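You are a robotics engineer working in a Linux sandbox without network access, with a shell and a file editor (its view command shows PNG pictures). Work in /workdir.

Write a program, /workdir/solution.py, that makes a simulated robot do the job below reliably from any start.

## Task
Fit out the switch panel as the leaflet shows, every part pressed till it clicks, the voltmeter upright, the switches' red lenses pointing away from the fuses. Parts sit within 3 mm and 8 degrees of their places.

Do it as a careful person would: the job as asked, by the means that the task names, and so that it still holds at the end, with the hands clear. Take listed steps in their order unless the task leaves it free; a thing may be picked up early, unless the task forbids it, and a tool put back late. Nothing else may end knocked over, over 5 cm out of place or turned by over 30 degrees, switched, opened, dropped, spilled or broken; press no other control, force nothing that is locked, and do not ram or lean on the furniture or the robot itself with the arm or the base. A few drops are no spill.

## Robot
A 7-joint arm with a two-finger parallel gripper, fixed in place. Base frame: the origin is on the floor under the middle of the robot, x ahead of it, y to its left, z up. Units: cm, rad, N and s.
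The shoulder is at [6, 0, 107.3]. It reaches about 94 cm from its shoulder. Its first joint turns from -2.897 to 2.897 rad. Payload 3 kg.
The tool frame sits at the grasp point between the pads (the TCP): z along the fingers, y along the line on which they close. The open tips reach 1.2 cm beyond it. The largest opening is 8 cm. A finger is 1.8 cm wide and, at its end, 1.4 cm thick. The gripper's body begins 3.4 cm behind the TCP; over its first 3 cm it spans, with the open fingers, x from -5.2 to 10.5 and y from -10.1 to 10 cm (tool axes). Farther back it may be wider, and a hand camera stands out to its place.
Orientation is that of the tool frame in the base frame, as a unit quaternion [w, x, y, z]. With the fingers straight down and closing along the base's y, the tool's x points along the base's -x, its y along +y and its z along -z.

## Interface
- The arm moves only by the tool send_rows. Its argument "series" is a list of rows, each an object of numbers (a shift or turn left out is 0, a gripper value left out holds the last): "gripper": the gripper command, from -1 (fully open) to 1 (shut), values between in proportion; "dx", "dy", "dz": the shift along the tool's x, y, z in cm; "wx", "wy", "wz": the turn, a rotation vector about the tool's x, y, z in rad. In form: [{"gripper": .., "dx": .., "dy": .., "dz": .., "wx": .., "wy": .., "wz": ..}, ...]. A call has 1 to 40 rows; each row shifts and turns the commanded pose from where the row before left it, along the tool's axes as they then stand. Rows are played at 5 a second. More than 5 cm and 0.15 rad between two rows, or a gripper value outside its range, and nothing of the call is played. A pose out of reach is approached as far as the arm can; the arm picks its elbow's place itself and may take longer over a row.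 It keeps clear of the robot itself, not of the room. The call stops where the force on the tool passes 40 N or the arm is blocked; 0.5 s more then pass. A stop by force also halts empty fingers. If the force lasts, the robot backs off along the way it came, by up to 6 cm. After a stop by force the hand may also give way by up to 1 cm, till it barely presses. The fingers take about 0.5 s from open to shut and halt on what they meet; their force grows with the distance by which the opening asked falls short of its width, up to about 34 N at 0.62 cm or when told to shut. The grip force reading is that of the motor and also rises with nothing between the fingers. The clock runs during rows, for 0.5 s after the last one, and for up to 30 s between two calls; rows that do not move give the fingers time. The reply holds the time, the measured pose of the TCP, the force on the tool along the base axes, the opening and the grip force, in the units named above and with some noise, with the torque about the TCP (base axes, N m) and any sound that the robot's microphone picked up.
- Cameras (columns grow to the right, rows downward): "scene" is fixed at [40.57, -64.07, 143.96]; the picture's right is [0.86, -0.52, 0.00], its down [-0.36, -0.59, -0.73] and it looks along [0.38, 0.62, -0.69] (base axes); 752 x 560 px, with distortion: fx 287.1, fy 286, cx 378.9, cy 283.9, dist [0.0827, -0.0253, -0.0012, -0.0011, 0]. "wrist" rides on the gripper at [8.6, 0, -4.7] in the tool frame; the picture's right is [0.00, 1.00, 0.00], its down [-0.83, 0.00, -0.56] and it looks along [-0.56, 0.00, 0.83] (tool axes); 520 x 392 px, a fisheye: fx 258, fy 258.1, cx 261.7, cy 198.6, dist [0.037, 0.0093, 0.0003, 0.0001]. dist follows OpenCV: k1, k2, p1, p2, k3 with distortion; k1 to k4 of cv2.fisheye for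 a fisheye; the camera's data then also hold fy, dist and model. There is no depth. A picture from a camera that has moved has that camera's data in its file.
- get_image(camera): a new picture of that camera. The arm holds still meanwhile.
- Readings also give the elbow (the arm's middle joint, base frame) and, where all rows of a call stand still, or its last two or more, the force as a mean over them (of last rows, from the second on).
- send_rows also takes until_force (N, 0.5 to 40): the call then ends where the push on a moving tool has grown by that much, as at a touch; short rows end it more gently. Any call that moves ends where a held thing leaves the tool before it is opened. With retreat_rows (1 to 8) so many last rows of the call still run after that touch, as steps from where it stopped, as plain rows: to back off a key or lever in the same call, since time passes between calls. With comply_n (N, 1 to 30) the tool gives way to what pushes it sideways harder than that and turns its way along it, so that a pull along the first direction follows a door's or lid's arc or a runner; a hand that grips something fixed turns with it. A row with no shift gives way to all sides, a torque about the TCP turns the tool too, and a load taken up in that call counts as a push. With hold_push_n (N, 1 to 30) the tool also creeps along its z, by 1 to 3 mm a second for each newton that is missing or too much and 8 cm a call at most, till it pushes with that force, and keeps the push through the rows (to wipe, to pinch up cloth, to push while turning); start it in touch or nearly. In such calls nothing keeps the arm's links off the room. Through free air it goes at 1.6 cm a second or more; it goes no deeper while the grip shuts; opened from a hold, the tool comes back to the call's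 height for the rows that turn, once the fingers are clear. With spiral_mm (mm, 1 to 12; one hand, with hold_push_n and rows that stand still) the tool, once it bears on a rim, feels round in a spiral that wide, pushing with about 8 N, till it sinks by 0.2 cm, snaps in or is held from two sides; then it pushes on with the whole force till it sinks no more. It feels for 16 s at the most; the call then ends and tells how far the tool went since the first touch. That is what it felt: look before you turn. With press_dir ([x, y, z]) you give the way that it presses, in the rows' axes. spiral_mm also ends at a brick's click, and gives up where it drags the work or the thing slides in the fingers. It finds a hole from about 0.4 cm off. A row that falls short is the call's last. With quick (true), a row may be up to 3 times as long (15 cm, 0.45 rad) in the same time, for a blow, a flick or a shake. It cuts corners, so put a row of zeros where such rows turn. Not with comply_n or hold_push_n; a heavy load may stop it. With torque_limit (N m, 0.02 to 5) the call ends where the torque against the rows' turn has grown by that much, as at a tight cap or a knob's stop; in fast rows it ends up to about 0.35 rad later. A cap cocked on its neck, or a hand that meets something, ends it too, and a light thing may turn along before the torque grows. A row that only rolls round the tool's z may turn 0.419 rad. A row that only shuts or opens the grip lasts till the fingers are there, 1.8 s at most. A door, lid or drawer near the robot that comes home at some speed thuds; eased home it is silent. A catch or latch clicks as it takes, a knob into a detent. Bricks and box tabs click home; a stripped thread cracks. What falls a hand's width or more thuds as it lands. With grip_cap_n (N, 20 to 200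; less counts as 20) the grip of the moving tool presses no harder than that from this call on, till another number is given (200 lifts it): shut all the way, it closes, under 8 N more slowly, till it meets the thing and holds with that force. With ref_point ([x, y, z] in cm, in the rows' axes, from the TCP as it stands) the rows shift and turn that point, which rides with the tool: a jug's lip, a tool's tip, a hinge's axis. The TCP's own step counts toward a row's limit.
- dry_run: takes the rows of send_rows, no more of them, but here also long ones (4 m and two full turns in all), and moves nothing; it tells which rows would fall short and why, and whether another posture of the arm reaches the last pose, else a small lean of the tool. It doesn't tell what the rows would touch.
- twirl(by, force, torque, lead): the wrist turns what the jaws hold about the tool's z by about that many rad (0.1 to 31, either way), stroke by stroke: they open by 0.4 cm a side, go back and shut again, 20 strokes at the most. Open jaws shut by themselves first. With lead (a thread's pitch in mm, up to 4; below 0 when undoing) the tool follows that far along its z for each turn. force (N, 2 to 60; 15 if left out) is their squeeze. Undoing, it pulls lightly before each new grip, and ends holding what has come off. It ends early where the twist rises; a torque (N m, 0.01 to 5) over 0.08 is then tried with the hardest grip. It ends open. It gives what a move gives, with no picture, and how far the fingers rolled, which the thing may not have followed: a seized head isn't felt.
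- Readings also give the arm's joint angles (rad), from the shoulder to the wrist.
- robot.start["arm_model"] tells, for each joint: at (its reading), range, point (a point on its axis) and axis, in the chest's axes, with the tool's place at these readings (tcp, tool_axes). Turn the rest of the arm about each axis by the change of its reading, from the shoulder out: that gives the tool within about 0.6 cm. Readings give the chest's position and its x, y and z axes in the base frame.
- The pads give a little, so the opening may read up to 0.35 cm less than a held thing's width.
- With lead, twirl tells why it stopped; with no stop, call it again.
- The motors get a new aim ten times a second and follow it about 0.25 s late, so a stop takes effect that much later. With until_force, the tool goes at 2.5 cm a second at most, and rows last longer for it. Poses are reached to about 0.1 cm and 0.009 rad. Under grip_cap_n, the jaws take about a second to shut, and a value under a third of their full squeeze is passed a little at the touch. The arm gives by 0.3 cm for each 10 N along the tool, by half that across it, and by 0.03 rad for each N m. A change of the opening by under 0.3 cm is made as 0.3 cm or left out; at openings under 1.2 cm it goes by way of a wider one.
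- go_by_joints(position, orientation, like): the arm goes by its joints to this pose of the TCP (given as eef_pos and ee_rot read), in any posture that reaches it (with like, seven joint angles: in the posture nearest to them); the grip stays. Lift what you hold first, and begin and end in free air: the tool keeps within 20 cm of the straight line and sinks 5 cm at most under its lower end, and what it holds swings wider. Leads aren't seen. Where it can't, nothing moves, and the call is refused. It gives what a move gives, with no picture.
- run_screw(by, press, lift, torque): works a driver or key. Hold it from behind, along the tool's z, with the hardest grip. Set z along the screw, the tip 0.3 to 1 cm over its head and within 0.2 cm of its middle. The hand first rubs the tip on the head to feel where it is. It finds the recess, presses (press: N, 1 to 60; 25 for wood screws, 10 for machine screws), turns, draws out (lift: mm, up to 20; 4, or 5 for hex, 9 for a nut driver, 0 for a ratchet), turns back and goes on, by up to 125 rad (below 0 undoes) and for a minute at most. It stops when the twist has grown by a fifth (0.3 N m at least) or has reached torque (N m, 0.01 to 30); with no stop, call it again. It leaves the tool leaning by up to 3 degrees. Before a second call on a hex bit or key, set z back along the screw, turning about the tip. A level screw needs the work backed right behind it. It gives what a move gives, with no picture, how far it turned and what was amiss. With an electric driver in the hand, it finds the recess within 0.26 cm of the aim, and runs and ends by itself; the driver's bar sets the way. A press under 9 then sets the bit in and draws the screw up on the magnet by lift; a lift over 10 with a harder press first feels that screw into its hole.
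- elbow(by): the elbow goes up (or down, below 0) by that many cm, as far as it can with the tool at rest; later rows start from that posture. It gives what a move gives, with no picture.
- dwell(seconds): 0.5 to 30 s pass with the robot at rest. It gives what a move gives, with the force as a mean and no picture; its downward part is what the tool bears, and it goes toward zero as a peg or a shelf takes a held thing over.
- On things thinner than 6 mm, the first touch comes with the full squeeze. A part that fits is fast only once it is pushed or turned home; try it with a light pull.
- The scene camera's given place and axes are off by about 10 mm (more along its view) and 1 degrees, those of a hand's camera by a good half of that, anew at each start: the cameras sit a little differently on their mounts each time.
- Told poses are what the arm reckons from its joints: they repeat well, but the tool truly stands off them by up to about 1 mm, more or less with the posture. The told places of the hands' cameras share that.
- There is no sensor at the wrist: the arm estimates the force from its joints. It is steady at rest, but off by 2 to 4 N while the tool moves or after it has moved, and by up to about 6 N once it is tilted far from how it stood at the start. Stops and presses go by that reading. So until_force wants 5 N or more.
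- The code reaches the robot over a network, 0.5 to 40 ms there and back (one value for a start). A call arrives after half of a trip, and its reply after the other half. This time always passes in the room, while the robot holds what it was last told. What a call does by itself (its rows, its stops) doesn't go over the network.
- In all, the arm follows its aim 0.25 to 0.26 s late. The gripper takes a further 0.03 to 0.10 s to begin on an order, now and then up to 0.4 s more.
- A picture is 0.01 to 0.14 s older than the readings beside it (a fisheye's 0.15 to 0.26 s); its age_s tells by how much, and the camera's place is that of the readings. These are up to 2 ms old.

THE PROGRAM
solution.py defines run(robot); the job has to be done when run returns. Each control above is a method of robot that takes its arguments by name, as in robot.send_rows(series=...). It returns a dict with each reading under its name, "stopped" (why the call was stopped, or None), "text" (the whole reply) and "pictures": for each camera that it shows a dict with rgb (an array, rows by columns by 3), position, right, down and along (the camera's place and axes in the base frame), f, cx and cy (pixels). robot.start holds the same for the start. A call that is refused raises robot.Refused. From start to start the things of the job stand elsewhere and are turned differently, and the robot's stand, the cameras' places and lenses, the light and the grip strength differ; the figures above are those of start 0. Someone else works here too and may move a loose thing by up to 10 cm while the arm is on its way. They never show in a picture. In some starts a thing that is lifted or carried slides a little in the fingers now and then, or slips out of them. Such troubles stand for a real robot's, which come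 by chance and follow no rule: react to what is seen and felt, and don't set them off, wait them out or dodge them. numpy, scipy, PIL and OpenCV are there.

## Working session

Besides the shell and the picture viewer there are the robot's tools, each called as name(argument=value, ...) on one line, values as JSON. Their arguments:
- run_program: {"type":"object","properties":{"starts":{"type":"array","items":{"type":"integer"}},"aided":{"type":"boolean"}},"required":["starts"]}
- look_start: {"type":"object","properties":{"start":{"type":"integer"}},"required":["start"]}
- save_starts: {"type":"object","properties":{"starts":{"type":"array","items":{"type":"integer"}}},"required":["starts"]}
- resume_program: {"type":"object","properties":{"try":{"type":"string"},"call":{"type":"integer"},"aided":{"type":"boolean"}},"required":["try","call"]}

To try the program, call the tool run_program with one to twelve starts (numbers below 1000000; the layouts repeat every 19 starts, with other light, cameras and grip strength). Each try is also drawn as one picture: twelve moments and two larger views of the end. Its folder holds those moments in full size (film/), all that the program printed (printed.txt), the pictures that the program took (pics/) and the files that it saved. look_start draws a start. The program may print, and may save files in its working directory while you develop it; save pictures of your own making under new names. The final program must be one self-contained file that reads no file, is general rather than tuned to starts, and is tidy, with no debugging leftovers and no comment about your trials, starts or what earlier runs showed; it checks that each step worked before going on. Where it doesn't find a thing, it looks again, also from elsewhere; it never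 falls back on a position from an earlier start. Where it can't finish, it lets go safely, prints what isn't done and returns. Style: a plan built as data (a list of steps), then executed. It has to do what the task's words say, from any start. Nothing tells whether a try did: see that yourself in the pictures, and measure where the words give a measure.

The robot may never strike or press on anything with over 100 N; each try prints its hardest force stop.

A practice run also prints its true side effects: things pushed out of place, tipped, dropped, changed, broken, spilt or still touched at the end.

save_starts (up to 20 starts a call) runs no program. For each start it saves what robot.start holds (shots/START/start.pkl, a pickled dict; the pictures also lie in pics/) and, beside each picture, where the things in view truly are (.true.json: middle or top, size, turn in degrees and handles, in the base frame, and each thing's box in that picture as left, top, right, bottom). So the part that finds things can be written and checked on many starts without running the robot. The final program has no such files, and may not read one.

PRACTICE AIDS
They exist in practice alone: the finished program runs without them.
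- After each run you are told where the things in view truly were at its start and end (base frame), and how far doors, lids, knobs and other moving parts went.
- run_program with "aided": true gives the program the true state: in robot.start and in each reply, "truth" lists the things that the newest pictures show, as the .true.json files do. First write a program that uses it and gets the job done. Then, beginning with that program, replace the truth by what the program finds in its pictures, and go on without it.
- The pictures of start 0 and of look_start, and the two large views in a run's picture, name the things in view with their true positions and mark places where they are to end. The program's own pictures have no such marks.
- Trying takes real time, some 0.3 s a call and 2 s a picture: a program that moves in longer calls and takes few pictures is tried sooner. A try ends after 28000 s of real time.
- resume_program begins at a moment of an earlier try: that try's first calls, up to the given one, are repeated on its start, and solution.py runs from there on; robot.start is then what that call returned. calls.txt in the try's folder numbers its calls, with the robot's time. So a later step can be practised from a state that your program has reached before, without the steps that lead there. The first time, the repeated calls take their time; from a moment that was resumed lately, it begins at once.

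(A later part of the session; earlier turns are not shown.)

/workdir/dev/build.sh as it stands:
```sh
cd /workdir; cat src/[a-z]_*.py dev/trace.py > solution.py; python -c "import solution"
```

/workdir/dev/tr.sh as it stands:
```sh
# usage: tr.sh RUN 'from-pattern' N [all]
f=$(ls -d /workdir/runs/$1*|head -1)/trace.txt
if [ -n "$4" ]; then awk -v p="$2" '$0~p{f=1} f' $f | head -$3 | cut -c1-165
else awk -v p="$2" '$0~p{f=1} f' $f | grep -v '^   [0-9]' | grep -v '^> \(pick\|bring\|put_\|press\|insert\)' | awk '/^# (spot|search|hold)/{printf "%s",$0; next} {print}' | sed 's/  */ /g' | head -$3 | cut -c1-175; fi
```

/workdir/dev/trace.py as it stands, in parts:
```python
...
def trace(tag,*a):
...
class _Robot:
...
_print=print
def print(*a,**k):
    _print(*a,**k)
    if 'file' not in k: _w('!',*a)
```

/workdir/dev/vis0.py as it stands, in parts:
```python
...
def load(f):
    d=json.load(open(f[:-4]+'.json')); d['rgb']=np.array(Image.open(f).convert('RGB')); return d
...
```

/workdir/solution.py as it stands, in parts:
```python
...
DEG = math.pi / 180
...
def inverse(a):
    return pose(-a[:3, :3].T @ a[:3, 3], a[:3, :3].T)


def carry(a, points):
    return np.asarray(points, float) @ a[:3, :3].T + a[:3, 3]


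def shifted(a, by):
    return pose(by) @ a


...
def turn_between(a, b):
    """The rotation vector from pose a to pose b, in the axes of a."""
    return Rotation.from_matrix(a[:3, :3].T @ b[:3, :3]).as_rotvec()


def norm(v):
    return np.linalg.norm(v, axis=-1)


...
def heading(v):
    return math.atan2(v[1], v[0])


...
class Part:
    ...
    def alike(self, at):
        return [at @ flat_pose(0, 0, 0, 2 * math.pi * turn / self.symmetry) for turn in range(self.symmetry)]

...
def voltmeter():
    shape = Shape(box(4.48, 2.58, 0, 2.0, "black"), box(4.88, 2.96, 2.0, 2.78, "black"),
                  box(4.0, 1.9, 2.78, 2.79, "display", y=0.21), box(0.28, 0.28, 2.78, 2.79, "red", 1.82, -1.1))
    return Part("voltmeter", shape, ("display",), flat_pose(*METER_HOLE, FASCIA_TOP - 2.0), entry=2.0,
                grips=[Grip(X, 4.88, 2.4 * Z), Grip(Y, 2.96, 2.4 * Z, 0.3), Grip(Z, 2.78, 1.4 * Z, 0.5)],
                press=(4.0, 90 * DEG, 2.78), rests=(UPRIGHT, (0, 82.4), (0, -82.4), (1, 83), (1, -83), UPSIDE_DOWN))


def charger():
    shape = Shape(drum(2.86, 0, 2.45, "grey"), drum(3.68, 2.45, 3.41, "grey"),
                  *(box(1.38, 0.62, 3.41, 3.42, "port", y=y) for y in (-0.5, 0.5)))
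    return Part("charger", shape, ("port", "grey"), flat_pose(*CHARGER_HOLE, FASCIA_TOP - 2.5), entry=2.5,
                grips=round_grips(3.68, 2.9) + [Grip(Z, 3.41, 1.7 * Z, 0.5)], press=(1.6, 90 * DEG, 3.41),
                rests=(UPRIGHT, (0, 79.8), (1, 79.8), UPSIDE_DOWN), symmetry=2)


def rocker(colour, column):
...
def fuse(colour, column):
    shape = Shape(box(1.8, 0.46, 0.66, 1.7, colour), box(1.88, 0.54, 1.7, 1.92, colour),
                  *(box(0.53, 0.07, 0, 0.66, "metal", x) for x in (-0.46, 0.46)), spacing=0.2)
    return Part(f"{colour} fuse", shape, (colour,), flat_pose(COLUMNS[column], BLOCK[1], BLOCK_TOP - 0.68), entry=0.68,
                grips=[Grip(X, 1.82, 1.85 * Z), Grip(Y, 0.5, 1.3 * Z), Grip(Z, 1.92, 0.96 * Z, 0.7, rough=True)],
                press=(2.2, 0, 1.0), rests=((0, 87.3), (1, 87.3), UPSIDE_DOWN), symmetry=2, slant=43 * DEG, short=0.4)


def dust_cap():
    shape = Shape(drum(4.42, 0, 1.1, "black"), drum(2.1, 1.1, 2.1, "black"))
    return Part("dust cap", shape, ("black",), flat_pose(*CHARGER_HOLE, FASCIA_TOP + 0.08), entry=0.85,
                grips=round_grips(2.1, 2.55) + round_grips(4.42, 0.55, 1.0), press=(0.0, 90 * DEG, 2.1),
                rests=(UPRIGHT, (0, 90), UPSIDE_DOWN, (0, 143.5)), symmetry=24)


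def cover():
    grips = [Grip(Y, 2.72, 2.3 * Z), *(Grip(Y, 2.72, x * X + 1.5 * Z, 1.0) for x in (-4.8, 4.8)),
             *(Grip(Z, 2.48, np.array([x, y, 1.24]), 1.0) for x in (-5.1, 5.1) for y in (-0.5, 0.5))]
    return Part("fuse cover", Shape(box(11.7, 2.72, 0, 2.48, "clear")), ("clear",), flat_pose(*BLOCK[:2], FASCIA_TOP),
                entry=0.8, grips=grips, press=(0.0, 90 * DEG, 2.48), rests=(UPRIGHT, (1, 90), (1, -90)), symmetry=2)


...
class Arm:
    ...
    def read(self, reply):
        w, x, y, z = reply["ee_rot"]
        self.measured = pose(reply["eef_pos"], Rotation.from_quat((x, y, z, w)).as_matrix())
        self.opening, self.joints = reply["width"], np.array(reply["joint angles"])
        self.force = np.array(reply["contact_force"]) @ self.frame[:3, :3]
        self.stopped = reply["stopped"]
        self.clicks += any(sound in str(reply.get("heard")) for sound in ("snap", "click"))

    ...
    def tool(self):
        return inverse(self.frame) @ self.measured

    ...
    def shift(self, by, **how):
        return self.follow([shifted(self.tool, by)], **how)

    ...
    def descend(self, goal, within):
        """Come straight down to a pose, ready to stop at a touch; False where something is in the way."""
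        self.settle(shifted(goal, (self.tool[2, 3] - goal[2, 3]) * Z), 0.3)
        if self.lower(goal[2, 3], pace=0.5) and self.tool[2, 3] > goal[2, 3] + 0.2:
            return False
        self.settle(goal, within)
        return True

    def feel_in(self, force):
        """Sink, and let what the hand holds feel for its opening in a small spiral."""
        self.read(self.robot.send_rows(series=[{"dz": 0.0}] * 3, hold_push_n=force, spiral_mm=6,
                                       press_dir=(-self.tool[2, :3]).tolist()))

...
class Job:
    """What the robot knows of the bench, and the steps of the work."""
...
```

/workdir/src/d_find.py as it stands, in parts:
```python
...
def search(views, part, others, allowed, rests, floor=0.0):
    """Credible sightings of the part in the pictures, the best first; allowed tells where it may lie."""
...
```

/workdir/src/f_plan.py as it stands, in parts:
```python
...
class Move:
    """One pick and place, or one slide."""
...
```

```bash
cd /workdir; cat > dev/expc.py <<'E'
# usage: expc.py RUN CALL bodyfile -> solution.py that runs body(job, part, move) with the cover held (resume at CALL)
import sys,glob,pickle,subprocess
d=glob.glob('/workdir/runs/%s*'%sys.argv[1])[0]; call=int(sys.argv[2])
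log=pickle.load(open(d+'/log.pkl','rb')); e=[x for x in log if x['call']<=call][-1]
code=''.join(open(f).read() for f in sorted(glob.glob('/workdir/src/[a-z]_*.py')))
code+=open('/workdir/dev/trace.py').read()+open(sys.argv[3]).read()
code+='''
class _R2:
    def __init__(s,r): s.r=r; s.start={**r.dwell(seconds=0.5),"pictures":r.get_image(camera="wrist")["pictures"]}
    def __getattr__(s,n): return getattr(s.r,n)
def run(robot):
    parts=[charger(), voltmeter(), rocker("white", 2), rocker("green", 1), rocker("yellow", 0), fuse("blue", 2), fuse("red", 1), fuse("orange", 0), dust_cap(), cover()]
    job=Job(_Robot(_R2(robot)),parts)
    job.arm.frame,job.offset,job.leaflet=np.array(%r),np.array(%r),np.array(%r)
    for p in parts[:-1]: p.pose,p.clicked=p.seat,True
    part=parts[-1]; part.pose=np.array(%r); hold=np.array(%r)
    goal=min(part.alike(part.seat),key=lambda at:norm(turn_between(at@hold,job.arm.tool)))
    move=Move.__new__(Move); move.hold,move.goal,move.grip,move.final,move.opening=hold,goal,part.grips[0],True,4.1
    job.held=part,move
    body(job,part,move)
'''%(e['frame'].tolist(),e['offset'].tolist(),e['leaflet'].tolist(),e['poses']['fuse cover'].tolist(),e['held'][1].tolist())
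open('/workdir/solution.py','w').write(code); subprocess.run('cd /workdir; python -c "import solution"',shell=True)
E
cat > /tmp/b1.py <<'E'

def say(job,part,move,tag):
    arm=job.arm; seated=move.goal@move.hold; r=arm.robot.get_image(camera='wrist')
    t=[t for t in r['truth'] if 'cover' in t['name']]
    s=''
    if t: t=t[0]; s=f"true {carry(inverse(arm.frame),t['centre'])-carry(part.seat,part.shape.middle)} yaw {t['yaw']-heading(arm.frame[:2,0])/DEG:.1f} tilt {t['tilt']}"
    _print(tag,(arm.tool-seated)[:3,3],(turn_between(seated,arm.tool)/DEG).round(1),s,arm.clicks,(arm.stopped or '')[17:50])
def body(job,part,move):
    arm=job.arm; seated=move.goal@move.hold
    say(job,part,move,'start')
    for dx,dy in [(0,0),(0,-0.1),(0,0.1),(0,-0.2),(0,0.2),(0.15,0),(-0.15,0),(0.3,0),(-0.3,0),(0.15,0.15),(-0.15,-0.15),(0,0)]:
        if not arm.descend(shifted(seated,(dx,dy,1.3)),0.06): _print('blocked',dx,dy)
        else:
            arm.feel_in(10); say(job,part,move,f'{dx} {dy} felt')
            if arm.tool[2,3]-seated[2,3]>0.25:
                arm.feel_in(10); say(job,part,move,f'     again')
        if arm.clicks: break
        arm.shift((seated[2,3]+3.3-arm.tool[2,3])*Z,pace=0.5)
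        say(job,part,move,'     up')
E
sed -n 1,30p src/f_plan.py; python dev/expc.py 052_start19002 558 /tmp/b1.py
```

```text
# ---------------------------------------------------------------- planning how to move a part

LEANS = np.array([0, 10, -10, 20, -20, 30, -30, 35, 40, -40, -45, -50, -55]) * DEG
PAD = level_grid((-0.85, -0.55), (0.85, 1.15), 0, 0.1).reshape(-1, 3)[:, (0, 2, 1)]
PLAY, WIDE_OPEN = 0.9, 8.0


@dataclass
class Move:
    """One pick and place, or one slide."""
    grip: Grip          # None for a slide under the fingertips
    hold: np.ndarray    # the tool's pose in the part's frame
    goal: np.ndarray    # the part's pose at the end
    final: bool         # whether the goal is the part's seat
    opening: float
    merit: float
    sure: bool = True   # whether the part will stay as the goal has it


class Planner:
    """Finds the next move of a part: into its seat, or else to a free place from which it gets there."""

    def __init__(self, arm, room, part):
        self.arm, self.room, self.part = arm, room, part
        self.own = Room(part.shape.solids)
        self.eases, self.hovers, self.seatings, self.known_holds = {}, {}, {}, {}

    def ease(self, tool, opening):
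```

resume_program(try="052_start19002", call=558, aided=true)

```text
start 19002: the program ran to its end; ended at 797 s after 18 calls; force stops 0; side effects: fuse cover is still touched; picture: runs/054_start19002/film.png
truly, at the start (base frame, cm): battery voltmeter middle [68.3, 25.1, 75.4], turned -53.0 degrees; round charger middle [85.2, 3.8, 75.7], turned 140.0 degrees; yellow rocker switch middle [72.3, -25.1, 75.2], turned 103.0 degrees; green rocker switch middle [54.1, -0.7, 75.2], turned -86.0 degrees; white rocker switch middle [56.2, -22.6, 75.2], turned 30.0 degrees; orange blade fuse middle [83.8, -5.1, 74.3], turned 149.0 degrees; red blade fuse middle [70.6, 13.1, 74.3], turned -59.0 degrees; blue blade fuse middle [84.1, -18.5, 74.3], turned -93.0 degrees; clear fuse cover middle [57.5, -16.0, 75.2], turned 3.0 degrees; black dust cap middle [80.2, 16.9, 75.0], turned -153.0 degrees; swivel spout middle [58.7, 32.5, 79.3], turned -90.0 degrees; red inlet valve middle [61.0, 38.0, 76.0], turned -90.0 degrees; yellow outlet valve middle [61.0, 43.0, 76.0], turned -90.0 degrees
truly, at the end (base frame, cm): battery voltmeter middle [74.7, 3.3, 77.7], turned -90.0 degrees; yellow rocker switch middle [74.4, -2.3, 77.9], turned -90.0 degrees; green rocker switch middle [74.4, -6.3, 77.9], turned -90.0 degrees; white rocker switch middle [74.4, -10.3, 77.9], turned -90.0 degrees; orange blade fuse middle [68.6, -2.3, 79.5], turned -91.0 degrees; red blade fuse middle [68.6, -6.2, 79.4], turned -90.0 degrees; blue blade fuse middle [68.6, -10.3, 79.4], turned -90.0 degrees; clear fuse cover middle [68.6, -6.2, 79.6], turned -90.0 degrees; black dust cap middle [69.5, 3.4, 79.4], turned -159.0 degrees; switch panel fascia middle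 [72.0, -3.0, 78.2], turned -90.0 degrees; leaflet middle [100.4, 1.1, 87.3], turned -93.0 degrees; walnut wedge middle [70.7, -42.5, 75.1], turned 0.0 degrees; walnut wedge middle [79.7, -42.5, 75.1], turned 0.0 degrees; swivel spout middle [58.7, 32.5, 79.3], turned -90.0 degrees; black divider middle [75.0, -48.5, 77.6], turned 0.0 degrees
start [-0.01  0.04  3.3 ] [ 0.   0.2 -0.2] true [0.11 0.05 3.06] yaw -0.1 tilt 0 0 
0 0 felt [-0.01 -0.15  0.37] [-0.5  0.3  0.1] true [ 0.11 -0.15  0.16] yaw -0.1 tilt 0 0  it sank and bears again, or is h
     again [-0.04 -0.15  0.35] [-0.7 -0.  -0.7] true [ 0.11 -0.15  0.16] yaw -0.1 tilt 0 0 
     up [-0.04 -0.4   3.  ] [-0.4 -0.  -0.7] true [ 0.11 -0.35  2.76] yaw -0.1 tilt 0 0 
0 -0.1 felt [0.04 0.02 0.37] [ 0.  -0.1  0.4] true [0.21 0.05 0.16] yaw -0.1 tilt 0 0  it sank and bears again, or is h
     again [ 0.   -0.04  0.23] [-0.  -0.2  0.6] true [ 0.11 -0.05  0.06] yaw -0.1 tilt 0 1  it sank and bears again, or is h
```

```bash
cd /workdir; grep -h -A2 '^# hold' runs/04[0-9]*/trace.txt runs/05[12]*/trace.txt | grep -v '^--' | paste - - - | grep -v cover | python -c "
import sys,re,numpy as np
for l in sys.stdin:
    m=re.search(r'(\d\.\d\d) \[([^\]]*)\]\s*$',l)
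    if m:
        v=np.array(m.group(2).split(),float)
        if float(m.group(1))>0.6 and (np.linalg.norm(v[:3])>0.22 or abs(v[3])>4) and 'fuse' not in l: print(l.split('\t')[0][7:],m.group(1),v)
" | sort | uniq | head -50; sh dev/build.sh
```

```text
dust cap  0.80 [-0.1   0.03  0.28 -2.5 ]
voltmeter  0.66 [ 0.    0.21  0.07 -1.16]
white switch  0.69 [ 0.01 -0.    0.4  -0.32]
white switch  0.72 [ 0.09 -0.    0.46  1.81]
yellow switch  0.63 [ 0.2  -0.    0.13  1.77]
```

run_program(starts=[20007,20006], aided=true)

```text
start 20007: the program ran to its end; ended at 1256 s after 893 calls; force stops 0; side effects: none; picture: runs/055_start20007/film.png
truly, at the start (base frame, cm): battery voltmeter middle [59.3, 11.9, 75.4], turned 42.0 degrees; round charger middle [82.1, -19.3, 75.7], turned 61.0 degrees; yellow rocker switch middle [55.4, -27.6, 75.2], turned 167.0 degrees; green rocker switch middle [73.7, -24.6, 75.2], turned -94.0 degrees; white rocker switch middle [73.5, -35.3, 75.2], turned -147.0 degrees; orange blade fuse middle [86.4, -27.3, 74.3], turned -141.0 degrees; red blade fuse middle [68.2, 16.6, 74.3], turned 170.0 degrees; blue blade fuse middle [68.2, -25.1, 74.3], turned 25.0 degrees; clear fuse cover middle [57.2, -14.4, 75.2], turned -46.0 degrees; black dust cap middle [84.1, -9.1, 75.0], turned 6.0 degrees; swivel spout middle [58.7, 27.5, 79.3], turned -90.0 degrees; switch panel fascia middle [72.0, -8.0, 78.2], turned -90.0 degrees
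truly, at the end (base frame, cm): battery voltmeter middle [74.7, -1.6, 77.7], turned -90.0 degrees; yellow rocker switch middle [74.4, -7.2, 77.9], turned -90.0 degrees; green rocker switch middle [74.4, -11.2, 77.9], turned -90.0 degrees; white rocker switch middle [74.4, -15.2, 77.9], turned -90.0 degrees; orange blade fuse middle [71.0, -7.2, 78.6], turned 9.0 degrees; red blade fuse middle [68.6, -11.2, 79.4], turned -89.0 degrees; blue blade fuse middle [71.2, -13.9, 78.6], turned 149.0 degrees; clear fuse cover middle [68.6, -11.2, 79.6], turned -90.0 degrees; black dust cap middle [69.5, -1.6, 79.4], turned 19.0 degrees; switch panel fascia middle [72.0, -8.0, 78.2], turned -90.0 degrees; leaflet middle [101.5, -12.9, 87.3], turned -92.0 degrees; swivel spout middle [58.7, 27.5, 79.3], turned -90.0 degrees; walnut wedge middle [70.7, -47.5, 75.1], turned 0.0 degrees; walnut wedge middle [79.7, -47.5, 75.1], turned 0.0 degrees
Setback: the arm was stopped on its way (stopped in row 4: the held thing left the tool; the commanded pose is now the measured one).
Setback: the fuse cover doesn't click.
Setback: the fuse cover doesn't enter its seat.
Setback: the fuse cover doesn't enter its seat.
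Setback: the fuse cover doesn't enter its seat.
The panel is fitted out.
unfitted [] calls 893 cpu 73

start 20006: the program ran to its end; ended at 1004 s after 748 calls; force stops 0; side effects: none; picture: runs/055_start20006/film.png
truly, at the start (base frame, cm): battery voltmeter middle [37.7, 59.6, 75.4], turned 41.0 degrees; round charger middle [61.8, 50.8, 75.7], turned -73.0 degrees; yellow rocker switch middle [48.1, 27.1, 75.2], turned -9.0 degrees; green rocker switch middle [61.6, 16.7, 75.2], turned 63.0 degrees; white rocker switch middle [56.6, 21.5, 75.2], turned 150.0 degrees; orange blade fuse middle [71.7, 42.7, 74.3], turned -143.0 degrees; red blade fuse middle [52.6, 62.2, 74.3], turned -72.0 degrees; blue blade fuse middle [27.3, 41.3, 74.3], turned -73.0 degrees; clear fuse cover middle [66.8, 29.7, 75.2], turned 41.0 degrees; black dust cap middle [36.7, 31.0, 75.0], turned 122.0 degrees; swivel spout middle [18.5, 57.4, 79.3], turned -45.0 degrees; red inlet valve middle [16.2, 62.9, 76.0], turned -45.0 degrees; yellow outlet valve middle [12.7, 66.5, 76.0], turned -45.0 degrees; black riser middle [23.3, 71.4, 76.6], turned -45.0 degrees
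truly, at the end (base frame, cm): battery voltmeter middle [50.4, 48.2, 77.7], turned -45.0 degrees; yellow rocker switch middle [54.1, 44.0, 77.9], turned -45.0 degrees; green rocker switch middle [56.9, 41.2, 77.9], turned -45.0 degrees; white rocker switch middle [59.8, 38.4, 77.9], turned -45.0 degrees; orange blade fuse middle [50.0, 39.9, 79.5], turned -45.0 degrees; red blade fuse middle [52.8, 37.1, 79.5], turned -45.0 degrees; blue blade fuse middle [55.7, 34.3, 79.5], turned -42.0 degrees; clear fuse cover middle [52.8, 37.1, 79.6], turned -45.0 degrees; black dust cap middle [46.7, 44.5, 79.4], turned 123.0 degrees; switch panel fascia middle [53.0, 41.8, 78.2], turned -45.0 degrees; leaflet middle [72.0, 61.5, 87.3], turned -43.0 degrees; swivel spout middle [18.5, 57.4, 79.3], turned -45.0 degrees; walnut wedge middle [80.0, 12.9, 75.1], turned 45.0 degrees; walnut wedge middle [86.4, 19.3, 75.1], turned 45.0 degrees
Setback: the orange fuse doesn't enter its seat.
The panel is fitted out.
unfitted [] calls 748 cpu 60
```

```bash
cd /workdir; sh dev/tr.sh 055_start20007 '> approach fuse cover' 175 all | cut -c1-135 | grep -v 'r[0-9]* .*w[78]\.' 
```

```text
> approach fuse cover
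# plan fuse cover final w2.72 o4.12 rough False merit 4.2 pick [44.  0.  0.] place [0. 0. 0.] at [ 3.2 -3.4  4.3] hold [0.  0.  2.3]
   557 t758 r34 [  6.37 -14.75   6.92] F[ 1.6 -2.1  0. ] w3.05  
   560 picture 45
# spot fuse cover 
      [sup 1.1 col 1.07 edge 0.92 exp 1.00] [  6.53 -14.67   1.24] yaw 44.8 true-est [-0.16 -0.21 -0.04] tyaw 44 tilt 0
   563 t765 r3 [  6.52 -14.67   6.82] F[ 1.1 -2.3 -0.2] w4.10  
> pick fuse cover
   566 t767 r6 [  6.53 -14.67   4.04] F[ 0.5 -2.4  0.3] w4.10  
   567 t768 r4 [  6.52 -14.63   2.33] F[-0.2 -2.3  0. ] w4.10  
   568 t769 r3 [  6.53 -14.64   2.32] F[-0.2 -2.1  0.1] w2.72  
> bring fuse cover
   570 t772 r9 [ 3.11 -3.47  9.91] F[-0.6 -4.3 -0.5] w2.72  
> insert fuse cover
   572 t773 r2 [ 3.11 -3.48  9.91] F[-0.6 -4.  -0.6] w2.72  
   573 picture 46
# hold fuse cover 
      [ 3.1  -3.47  8.83] yaw 0.1 true-est [-0.23 -0.02  0.07] tyaw 0 tilt 0 
      [ 2.97 -3.47  8.64] yaw 0.1 true-est [-0.1  -0.02  0.26] tyaw 0 tilt 0 0.53 [ 0.09  0.    0.19 -1.77]
   574 t774 r4 [ 3.19 -3.51  7.93] F[-0.6 -2.7  0.1] w2.72  
   575 t782 r3 [ 2.8  -3.53  6.96] F[ 1.6 -3.8  0. ] w2.71  stopped in row 3: it sank and bears again, or is held from two sides; 
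# felt 0.00 0.34 [-0.42 -0.13] 0
# pushed 0.34 0
   576 t784 r6 [ 2.87 -3.54  9.91] F[ 0.4 -4.1 -0.7] w2.71  
   577 t785 r2 [ 2.87 -3.54  9.88] F[ 0.3 -3.9 -0.6] w2.71  
   578 picture 47
# hold fuse cover 
      [ 2.87 -3.53  8.8 ] yaw 0.2 true-est [-0.21 -0.06  0.  ] tyaw 0 tilt 4 
      [ 3.02 -3.53  8.71] yaw 0.2 true-est [-0.35 -0.06  0.09] tyaw 0 tilt 4 0.45 [-0.15  0.    0.09 -0.19]
   579 t786 r1 [ 4.03 -3.42  9.84] F[-0.2 -1.8  0. ] w2.71  
   580 t787 r4 [ 4.09 -3.43  7.96] F[-1.  -2.8 -1.5] w2.71  
   581 t791 r3 [ 4.22 -3.49  6.91] F[-1.  -2.5  0.6] w2.71  stopped in row 3: it sank and bears again, or is held from two sides; 
# felt 0.86 0.29 [ 1.   -0.09] 0
   582 t792 r3 [ 4.22 -3.46  6.9 ] F[-1.5 -3.6  5.2] w2.71  
   583 t793 r3 [ 4.22 -3.45  6.9 ] F[-2.1 -6.4 11.3] w2.71  
   584 t794 r3 [ 4.22 -3.44  6.9 ] F[-2.7 -9.  17.4] w2.71  
   585 t796 r3 [ 4.21 -3.42  6.9 ] F[ -3.3 -11.6  23.4] w2.72  
   586 t797 r3 [ 4.21 -3.39  6.89] F[ -3.9 -14.5  29.4] w2.72  
   587 t798 r3 [ 4.22 -3.38  6.89] F[ -3.2 -13.2  30.4] w2.72  
# pushed 0.27 0
   588 t800 r7 [ 4.19 -3.44  8.29] F[-1.1 -3.9 -0.1] w2.71  
   589 t801 r2 [ 4.19 -3.44  8.29] F[-1.2 -3.8 -0.1] w2.71  
   590 picture 48
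# hold fuse cover 
      [ 4.13 -3.43  7.21] yaw 0.1 true-est [-0.27 -0.06  0.09] tyaw 0 tilt 4 
      [ 4.1  -3.43  7.41] yaw 0.1 true-est [-0.24 -0.06 -0.11] tyaw 0 tilt 4 0.47 [ 0.03 -0.   -0.2  -0.32]
   591 t801 r1 [ 2.51 -3.44  8.3 ] F[ 3.  -2.7  2.4] w2.71  
   592 t802 r1 [ 2.52 -3.45  8.  ] F[ 2.4 -2.4  2.1] w2.71  
   593 t803 r1 [ 2.5  -3.41  7.98] F[ 4.3 -3.   2. ] w2.71  
   594 t804 r1 [ 2.46 -3.4   7.93] F[ 6.7 -4.   3.3] w2.72  
   595 t812 r3 [ 2.46 -3.56  6.87] F[ 1.3 -1.8  0. ] w2.71  stopped in row 3: it sank and bears again, or is held from two sides; 
# felt -0.86 0.25 [-0.76 -0.16] 0
   596 t813 r3 [ 2.46 -3.55  6.87] F[ 0.4 -4.7  6.4] w2.71  
   597 t814 r3 [ 2.46 -3.54  6.87] F[-0.1 -7.4 12.4] w2.71  
   598 t815 r3 [ 2.46 -3.52  6.87] F[ -0.6 -10.   18.4] w2.71  
   599 t816 r3 [ 2.49 -3.47  6.86] F[ -1.  -12.9  24.6] w2.72  
   600 t818 r3 [ 2.49 -3.44  6.86] F[ -1.5 -15.4  30.5] w2.72  
# pushed 0.24 0
   601 t820 r7 [ 2.44 -3.53  8.46] F[-0.3 -3.  -0.2] w2.71  
   602 t820 r2 [ 2.45 -3.53  8.45] F[-0.2 -3.  -0.2] w2.71  
   603 picture 49
# hold fuse cover 
      [ 2.4  -3.52  7.37] yaw 0.2 true-est [-0.14 -0.07  0.13] tyaw 0 tilt 4 
      [ 2.28 -3.52  7.44] yaw 0.2 true-est [-0.02 -0.07  0.06] tyaw 0 tilt 4 0.47 [ 0.16 -0.   -0.08  2.08]
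   604 t821 r1 [ 4.43 -3.37  8.53] F[-10.6  -2.    0.1] w2.72  
   605 t822 r1 [ 5.52 -3.49  8.4 ] F[-0.8 -3.  -0.1] w2.72 pop 
   606 t823 r1 [ 4.92 -3.42  8.46] F[-0.9 -2.6 -0.7] w2.71  
   607 t824 r2 [ 4.91 -3.37  7.93] F[-1.8 -1.7  0.3] w2.71  
   608 t831 r3 [ 5.1  -3.54  6.8 ] F[-0.4 -2.4  1. ] w2.71  stopped in row 3: it sank and bears again, or is held from two sides; 
# felt 1.72 0.18 [ 1.88 -0.14] 0
   609 t832 r3 [ 5.11 -3.51  6.8 ] F[-1.2 -4.3  6.7] w2.71  
   610 t834 r3 [ 5.11 -3.5   6.8 ] F[-1.8 -7.5 13. ] w2.71  
   611 t835 r3 [ 5.1  -3.5   6.78] F[ -2.3 -10.1  18.9] w2.71  
   612 t836 r3 [ 5.1  -3.49  6.78] F[ -2.9 -12.4  24.9] w2.72  
   613 t837 r3 [ 5.11 -3.47  6.78] F[ -2.4 -11.9  28.1] w2.72  
   614 t838 r3 [ 5.11 -3.45  6.77] F[ -2.8 -13.9  32.1] w2.72  
# pushed 0.15 0
   615 t840 r5 [ 5.12 -3.43  6.78] F[-0.8 -5.4 12.1] w2.72  
   616 t841 r3 [ 5.11 -3.44  6.78] F[ 0.8 -2.   3.7] w2.71  
   617 t843 r3 [ 5.12 -3.44  6.78] F[-0.4 -2.7  0.6] w3.61  
   618 t844 r3 [ 5.01 -3.51 11.05] F[ 0.3 -4.7 -1.5] w3.61  
> press_home fuse cover
   620 t848 r14 [ 3.21 -3.4  10.78] F[ 1.  -3.6 -1.3] w3.61  
   621 t849 r3 [ 3.21 -3.41 10.77] F[ 0.9 -3.9 -1. ] w0.00  
   622 t852 r14 [ 3.23 -3.39  8.58] F[-0.7 -4.8  2.4] w0.00  stopped in row 13: the force on the tool changed by as much as was ask
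   623 t853 r5 [ 3.23 -3.4   8.58] F[-0.9 -4.   2.4] w0.00  stopped in row 3: the force on the tool changed by as much as was aske
# touch True [0.03 0.   0.6 ] 0.00
   624 t854 r3 [ 3.23 -3.4   8.53] F[-1.1 -5.5  6.6] w0.00  
   625 t855 r3 [ 3.25 -3.38  8.51] F[-1.6 -8.1 12.2] w0.00  
   626 t856 r3 [ 3.25 -3.37  8.5 ] F[ -2.2 -11.   18.3] w0.00  
   627 t858 r3 [ 3.26 -3.36  8.49] F[ -2.6 -14.2  24.5] w0.00  
   628 t859 r3 [ 3.26 -3.36  8.48] F[ -3.1 -17.   30.5] w0.00  
   629 t860 r3 [ 3.26 -3.35  8.48] F[ -3.3 -18.2  32.6] w0.00  
   630 t861 r3 [ 3.26 -3.35  8.48] F[ -3.5 -18.8  34.6] w0.00  
# pressed [0.06 0.05 0.5 ] 0
   631 t862 r5 [ 3.26 -3.35  8.51] F[-1.9 -9.9 14.9] w0.00  
   632 t864 r4 [ 3.26 -3.34  8.53] F[-1.2 -6.1  7.1] w0.00  
   633 t865 r3 [ 3.23 -3.33  8.57] F[-0.9 -4.5  3.5] w0.00  
   634 t866 r3 [ 3.22 -3.38 12.36] F[ 0.1 -2.2 -0.3] w0.00  
! Setback: the fuse cover doesn't click.
> recover
   635 t867 r1 [ 3.21 -3.41 15.39] F[ 0.5 -3.7 -0.3] w0.00  
> find fuse cover
   637 t869 r5 [ 3.25 -4.12 19.83] F[ 3.1 -3.5 -0.5] w0.00  
   640 picture 50
# search fuse cover 
      [ 3.95 -2.81  5.54] yaw 0.2 true-est [ 0.92 -0.58  0.36] tyaw 0 tilt 4
   644 picture 51
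   648 picture 52
# space fuse cover 
      [sup 21.6 col 0.48 edge 0.84 exp 1.00] [ 4.79 -3.29  5.92] yaw -0.0 true-est [ 0.07 -0.09 -0.02] tyaw 0 tilt 4
> approach fuse cover
# plan fuse cover stage w2.72 o4.12 rough False merit 4.3 pick [-0.  0.  0.] place [-0.  4. -1.] at [ 26. -15.   0.] hold [0.  0.  2.3]
   652 picture 53
# spot fuse cover 
      [sup 16.8 col 0.41 edge 0.81 exp 1.00] [ 4.9  -3.33  5.92] yaw -0.1 true-est [-0.04 -0.05 -0.02] tyaw 0 tilt 4
   655 t893 r3 [ 4.9  -3.35 11.45] F[ 0.2 -2.6  0.3] w4.15  
> pick fuse cover
   658 t894 r5 [ 4.93 -3.38  9.18] F[ 1.3 -2.5  1. ] w4.15  
   659 t896 r5 [ 4.91 -3.37  6.98] F[ 0.7 -3.9 -0.9] w4.15  
   660 t897 r3 [ 4.92 -3.39  6.98] F[ 0.7 -4.  -0.7] w2.71  
> bring fuse cover
   662 t900 r10 [ 25.98 -14.9    4.09] F[-0.4 -2.6  0.2] w2.70  
> put_down fuse cover
   663 t902 r8 [ 25.92 -14.91   2.66] F[ 0.2 -3.5  0.2] w2.70  stopped in row 8: the force on the tool changed by as much as was aske
   664 t903 r3 [ 25.92 -14.95   2.69] F[-0.7 -3.5  1.2] w2.70  stopped in row 2: the force on the tool changed by as much as was aske
   665 t904 r1 [ 25.91 -14.98   2.77] F[ 0.  -3.  -0.6] w2.70  
   666 t905 r3 [ 25.91 -14.98   2.77] F[ 0.1 -2.9 -0.1] w3.60  
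   667 t906 r3 [ 25.96 -15.06   7.29] F[-0.4 -3.6  0.1] w3.60  
> approach fuse cover
# plan fuse cover final w2.72 o4.12 rough False merit 4.2 pick [0. 0. 0.] place [0. 0. 0.] at [ 3.2 -3.4  4.3] hold [0.  0.  2.3]
   669 t907 r2 [ 25.97 -14.92   6.88] F[ 0.1 -5.1  1. ] w3.60  
   672 picture 54
# spot fuse cover 
      [sup 0.8 col 0.76 edge 0.61 exp 1.00] [ 26.78 -14.81   1.24] yaw -0.8 true-est [-0.91 -0.16 -0.04] tyaw -1 tilt 0
   675 t913 r3 [ 26.73 -14.82   6.75] F[ 0.5 -3.  -0.1] w4.08  
> pick fuse cover
   678 t915 r6 [ 26.78 -14.81   4.13] F[-0.5 -3.9  0. ] w4.08  
   679 t916 r4 [ 26.77 -14.82   2.24] F[-1.  -3.9  0.3] w4.08  
   680 t918 r3 [ 26.77 -14.82   2.23] F[-0.9 -4.   0.5] w2.71  
> bring fuse cover
   682 t920 r9 [ 3.21 -3.45  9.87] F[ 0.5 -2.7  0.2] w2.71  
> insert fuse cover
   684 t921 r2 [ 3.2  -3.44  9.92] F[ 0.2 -2.9 -0.1] w2.71  
   685 picture 55
# hold fuse cover 
      [ 3.21 -3.44  8.93] yaw 0.1 true-est [-0.85 -0.05  0.07] tyaw 0 tilt 0 
      [ 3.11 -3.44  8.77] yaw 0.1 true-est [-0.75 -0.05  0.23] tyaw 0 tilt 0 0.56 [ 0.05  0.    0.17 -2.43]
   686 t923 r5 [ 3.25 -3.48  7.75] F[ 1.1 -2.5  0. ] w2.71  
   687 t924 r1 [ 3.18 -3.43  7.87] F[ 1.7 -2.3 -0.3] w2.71  
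   688 t932 r3 [ 3.04 -3.35  6.99] F[ 1.1 -5.1  0.2] w2.71  stopped in row 3: it sank and bears again, or is held from two sides; 
# felt 0.00 0.46 [-0.15  0.05] 0
# pushed 0.46 0
   689 t934 r6 [ 3.03 -3.33  9.71] F[-0.2 -3.7  0.1] w2.71  
   690 t935 r2 [ 3.03 -3.31  9.72] F[-0.1 -3.5  0.1] w2.71  
   691 picture 56
# hold fuse cover 
      [ 3.04 -3.31  8.73] yaw -0.1 true-est [-0.78 -0.08 -0.03] tyaw 0 tilt 3 
      [ 3.21 -3.31  8.76] yaw -0.1 true-est [-0.94 -0.08 -0.06] tyaw 0 tilt 3 0.46 [-0.13 -0.   -0.02  2.33]
   692 t936 r1 [ 3.99 -3.41  9.74] F[-0.6 -3.4  0.2] w2.71  
```

```bash
cd /workdir; cat src/c_view.py | sed -n 1,184p
```

```text
# ---------------------------------------------------------------- pictures

def look_of(rgb):
    """Logarithms of the brightness and of red and blue over green."""
    red, green, blue = np.moveaxis(np.log(np.maximum(rgb, 0) + 10), -1, 0)
    return np.stack([np.log(np.maximum(rgb @ np.float32([0.3, 0.55, 0.15]), 0) + 10), red - green, blue - green], -1)


class View:
    """A picture with its lens, the pose that it was taken from and the things that may hide a part in it."""

    def __init__(self, picture):
        axes = Rotation.from_matrix(np.array([picture[key] for key in ("right", "down", "along")]).T)
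        self.told = self.pose = pose(picture["position"], axes.as_matrix())
        self.rgb = np.asarray(picture["rgb"], np.float32)
        self.light = (self.rgb / 255) ** 2.2
        self.focal = np.array([picture["f"], picture.get("fy", picture["f"])])
        self.centre = np.array([picture["cx"], picture["cy"]]) - 0.5
        self.dist = np.r_[picture.get("dist", []), np.zeros(5)]
        self.fisheye = picture.get("model") == "fisheye"
        self.hand, self.bench = [], None

    @property
    def eye(self):
        return self.pose[:3, 3]

    def aim(self, height):
        """Where the picture's middle meets a level plane."""
        return self.eye + self.pose[:3, 2] * (height - self.eye[2]) / self.pose[2, 2]

    def pixels(self, points):
        """Where points appear in the picture; far outside it for those beyond the lens's field."""
        local = (points - self.eye) @ self.pose[:3, :3]
        side, k = local[..., :2], self.dist
        angle = np.arctan2(norm(side), local[..., 2])
        if self.fisheye:
            flat = unit(side) * (angle * np.polyval([k[3], k[2], k[1], k[0], 1], angle ** 2))[..., None]
        else:
            slope = np.tan(np.minimum(angle, 1.1))
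            flat = unit(side) * (slope * np.polyval([k[4], k[1], k[0], 1], slope ** 2))[..., None]
        return np.where((angle < 1.05)[..., None], self.centre + self.focal * flat, -99.0)

    def covers(self, pixels):
        return ((pixels > 2) & (pixels < np.array(self.rgb.shape[1::-1]) - 3)).all(-1)

    def colours(self, pixels):
        return cv2.remap(self.rgb, pixels.astype(np.float32), None, cv2.INTER_LINEAR)


def level_grid(low, high, height, step):
    """Points of a level plane as a picture: x along the columns, y along the rows."""
    x, y = np.meshgrid(np.arange(low[0], high[0] + step / 2, step), np.arange(low[1], high[1] + step / 2, step))
    return np.stack([x, y, np.full_like(x, height)], -1)


def find_panel(view, low, high, height, step, yaws):
    """The best match of the dark fascia in its wooden rim, from -1 to 1, and the bench frame that it gives."""
    grid = level_grid(low, high, height + FASCIA_TOP, step)
    pixels = view.pixels(grid)
    light = np.log(view.colours(pixels) + 10)
    warmth, brightness = light[..., 0] - light[..., 2], light.mean(-1)
    reach = math.ceil(15 / step)
    around = level_grid([-reach * step] * 2, [reach * step] * 2, 0, step)
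    best = -1, None
    for yaw in yaws:
        x, y, _ = np.moveaxis(around @ spin(2, yaw), -1, 0)
        outside = np.maximum(abs(x) - FASCIA[0] / 2, abs(y) - FASCIA[1] / 2)
        rim = outside > 0
        block = (abs(x - BLOCK[0]) < BLOCK[2] / 2) & (abs(y - BLOCK[1]) < BLOCK[3] / 2)
        holes = (abs(y - 2.5) < 1.6) & (abs(x) < 8.5)
        mask = (outside < 1.2).astype(np.float32)
        score = 0
        for image, pattern in ((warmth, rim + 0.25 * block + 0.3 * holes), (brightness, rim + 0.8 * block)):
            area = mask.sum()
            pattern = (pattern - (pattern * mask).sum() / area) * mask
            mean, square = (cv2.filter2D(image ** power, -1, mask / area) for power in (1, 2))
            spread = np.sqrt(np.maximum(square - mean ** 2, 0) + 0.01)
            score = score + cv2.filter2D(image, -1, pattern / math.sqrt((pattern ** 2).sum() * area)) / spread / 2
        score[~view.covers(pixels)] = -1
        at = np.unravel_index(score.argmax(), score.shape)
        if score[at] > best[0]:
            best = score[at], flat_pose(*grid[at][:2], height, yaw)
    return best


# ---------------------------------------------------------------- fitting edges

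EDGE_WEIGHTS = np.array([0.6, 1.0, 1.0])


def find_edges(view, shape, at, others, reach):
    """For the shape's points on visible borders between two paints, the nearest such border in the picture.

    Gives those points, the pixels found, the directions across the borders and whether each was found.
    """
    points, tangents = carry(at, shape.points), shape.tangents @ at[:3, :3].T
    rays, distance = unit(points - view.eye), norm(points - view.eye)
    aside = unit(np.cross(rays, tangents)) * 1.2 / view.focal[0]
    depth, paint = first_hit([(shape, at), *others, *view.hand], view.eye,
                             np.array([rays - aside, rays + aside, rays + aside / 50]))
    pixels = view.pixels(points)
    seen = ((paint[0] != paint[1]) & (depth[2] > distance - 0.08) & (paint != PAINT["hand"]).all(0)
            & (abs((rays * tangents).sum(1)) < 0.95) & view.covers(pixels))
    if not seen.any():
        return np.zeros((0, 3)), np.zeros((0, 2)), np.zeros((0, 2)), np.zeros(0, bool)
    pixels = pixels[seen]
    along = unit(view.pixels(points[seen] + 0.02 * tangents[seen]) - pixels)
    across = along[:, ::-1] * (-1, 1)
    expected = (MEAN_LOOK[paint[1, seen]] - MEAN_LOOK[paint[0, seen]]) * EDGE_WEIGHTS
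    offsets = np.arange(-reach - 2, reach + 2.1, 0.25)
    line = pixels[:, None] + offsets[:, None] * across[:, None]
    light = sum(cv2.remap(view.light, np.float32(line + step * along[:, None]), None, cv2.INTER_CUBIC)
                for step in (-1.3, 0, 1.3)).clip(0) / 3
    slope = norm(gaussian_filter1d(light, 2.5, axis=1, order=1))
    look = gaussian_filter1d(look_of(255 * light ** (1 / 2.2)), 2.0, axis=1) * EDGE_WEIGHTS
    step = look[:, 16:] - look[:, :-16]
    agreement = (step * unit(expected)[:, None]).sum(-1)
    strength = np.minimum(agreement / norm(expected)[:, None], 1) * (agreement > 0.45 * norm(step))
    before, slope, after, offsets = slope[:, 7:-9], slope[:, 8:-8], slope[:, 9:-7], offsets[8:-8]
    merit = (strength > 0.15) * (slope >= before) * (slope >= after) * np.sqrt(strength.clip(0) * slope)
    best = np.arange(len(pixels)), (merit * np.exp(-0.5 * (offsets / reach) ** 2)).argmax(1)
    peak = 0.125 * (before - after)[best] / np.minimum((before - 2 * slope + after)[best], -1e-9)
    return shape.points[seen], pixels + (offsets[best[1]] + peak.clip(-0.2, 0.2))[:, None] * across, across, merit[best] > 0


def fit_edges(views, shape, others, arrange, spreads, reaches, start=0.0):
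    """Fit a few numbers to the edges in pictures; arrange(numbers) sets the views and gives the shape's pose.

    spreads tells how far from 0 each number may be. Gives the numbers and the share of the edges that agree.
    """
    numbers, share = start + np.zeros(len(spreads)), 0.0
    for reach in reaches:
        at = arrange(numbers)
        edges = [find_edges(view, shape, at, others, reach) for view in views]
        found = np.concatenate([edge[3] for edge in edges])
        if found.sum() < 8:
            return numbers, 0.0

        def misses(guess):
            placed = arrange(guess)
            return np.concatenate([((view.pixels(carry(placed, points)) - pixels) * across).sum(1)
                                   for view, (points, pixels, across, _) in zip(views, edges)])[found]

        miss = misses(numbers)
        slopes = np.array([misses(numbers + 1e-4 * step) - miss for step in np.eye(len(numbers))]).T / 1e-4
        change, stiffness = np.zeros(len(numbers)), (2.0 / np.asarray(spreads)) ** 2
        for scale in np.array([1, 0.6, 0.4, 0.3, 0.25]) * reach:
            weighted = slopes.T / (1 + ((miss + slopes @ change) / scale) ** 2)
            change = -np.linalg.solve(weighted @ slopes + np.diag(stiffness), weighted @ miss + stiffness * numbers)
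        numbers = numbers + change
        share = (abs(misses(numbers)) < 1.2).sum() / len(found)
    return numbers, share


def calibrate(close, wide, frame):
    """The bench frame and the hand camera's offset from its told place that fit all views of the empty panel.

    The close views see the whole panel from different sides. Also gives how well the worst of them agrees.
    """
    views, rim, corners = close + wide, [(CRADLE, np.eye(4))], FACE.solids[0][1]
    hands = [[(shape, inverse(view.pose) @ at) for shape, at in view.hand] for view in views]
    matches = [find_panel(view, (-22, -20), (22, 20), 0, 0.25, np.arange(-6, 7, 2) * DEG)[1] for view in close]
    targets = np.array([view.pixels(carry(at, corners)) for view, at in zip(close, matches)])
    spreads = np.array([1.5, 1.5, 2.0, 0.03, 0.03, 0.03, 5, 5, 2, 0.2])

    def arrange(numbers):
        for view, hand in zip(views, hands):
            view.pose = inverse(frame @ flat_pose(*numbers[6:])) @ view.told @ small_pose(numbers)
            view.hand = [(shape, view.pose @ at) for shape, at in hand]
        return np.eye(4)

    def misses(numbers):
        arrange(numbers)
        return np.r_[(np.array([view.pixels(corners) for view in close]) - targets).ravel(), 15 * numbers / spreads]

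    numbers = least_squares(misses, 0 * spreads, x_scale=spreads).x
    numbers, _ = fit_edges(views, FACE, rim, arrange, spreads, (14, 14, 11, 8, 6, 4, 3, 2), numbers)
    if abs(numbers[8]) < 0.4:
        spreads[8] = 0.002
    numbers, _ = fit_edges(views, FACE, rim, arrange, spreads, (4, 3, 2, 2), numbers)
    shares = [fit_edges([view], FACE, rim, lambda _: np.eye(4), [1], [2])[1] for view in close]
    return frame @ flat_pose(*numbers[6:]), small_pose(numbers), min(shares)
```

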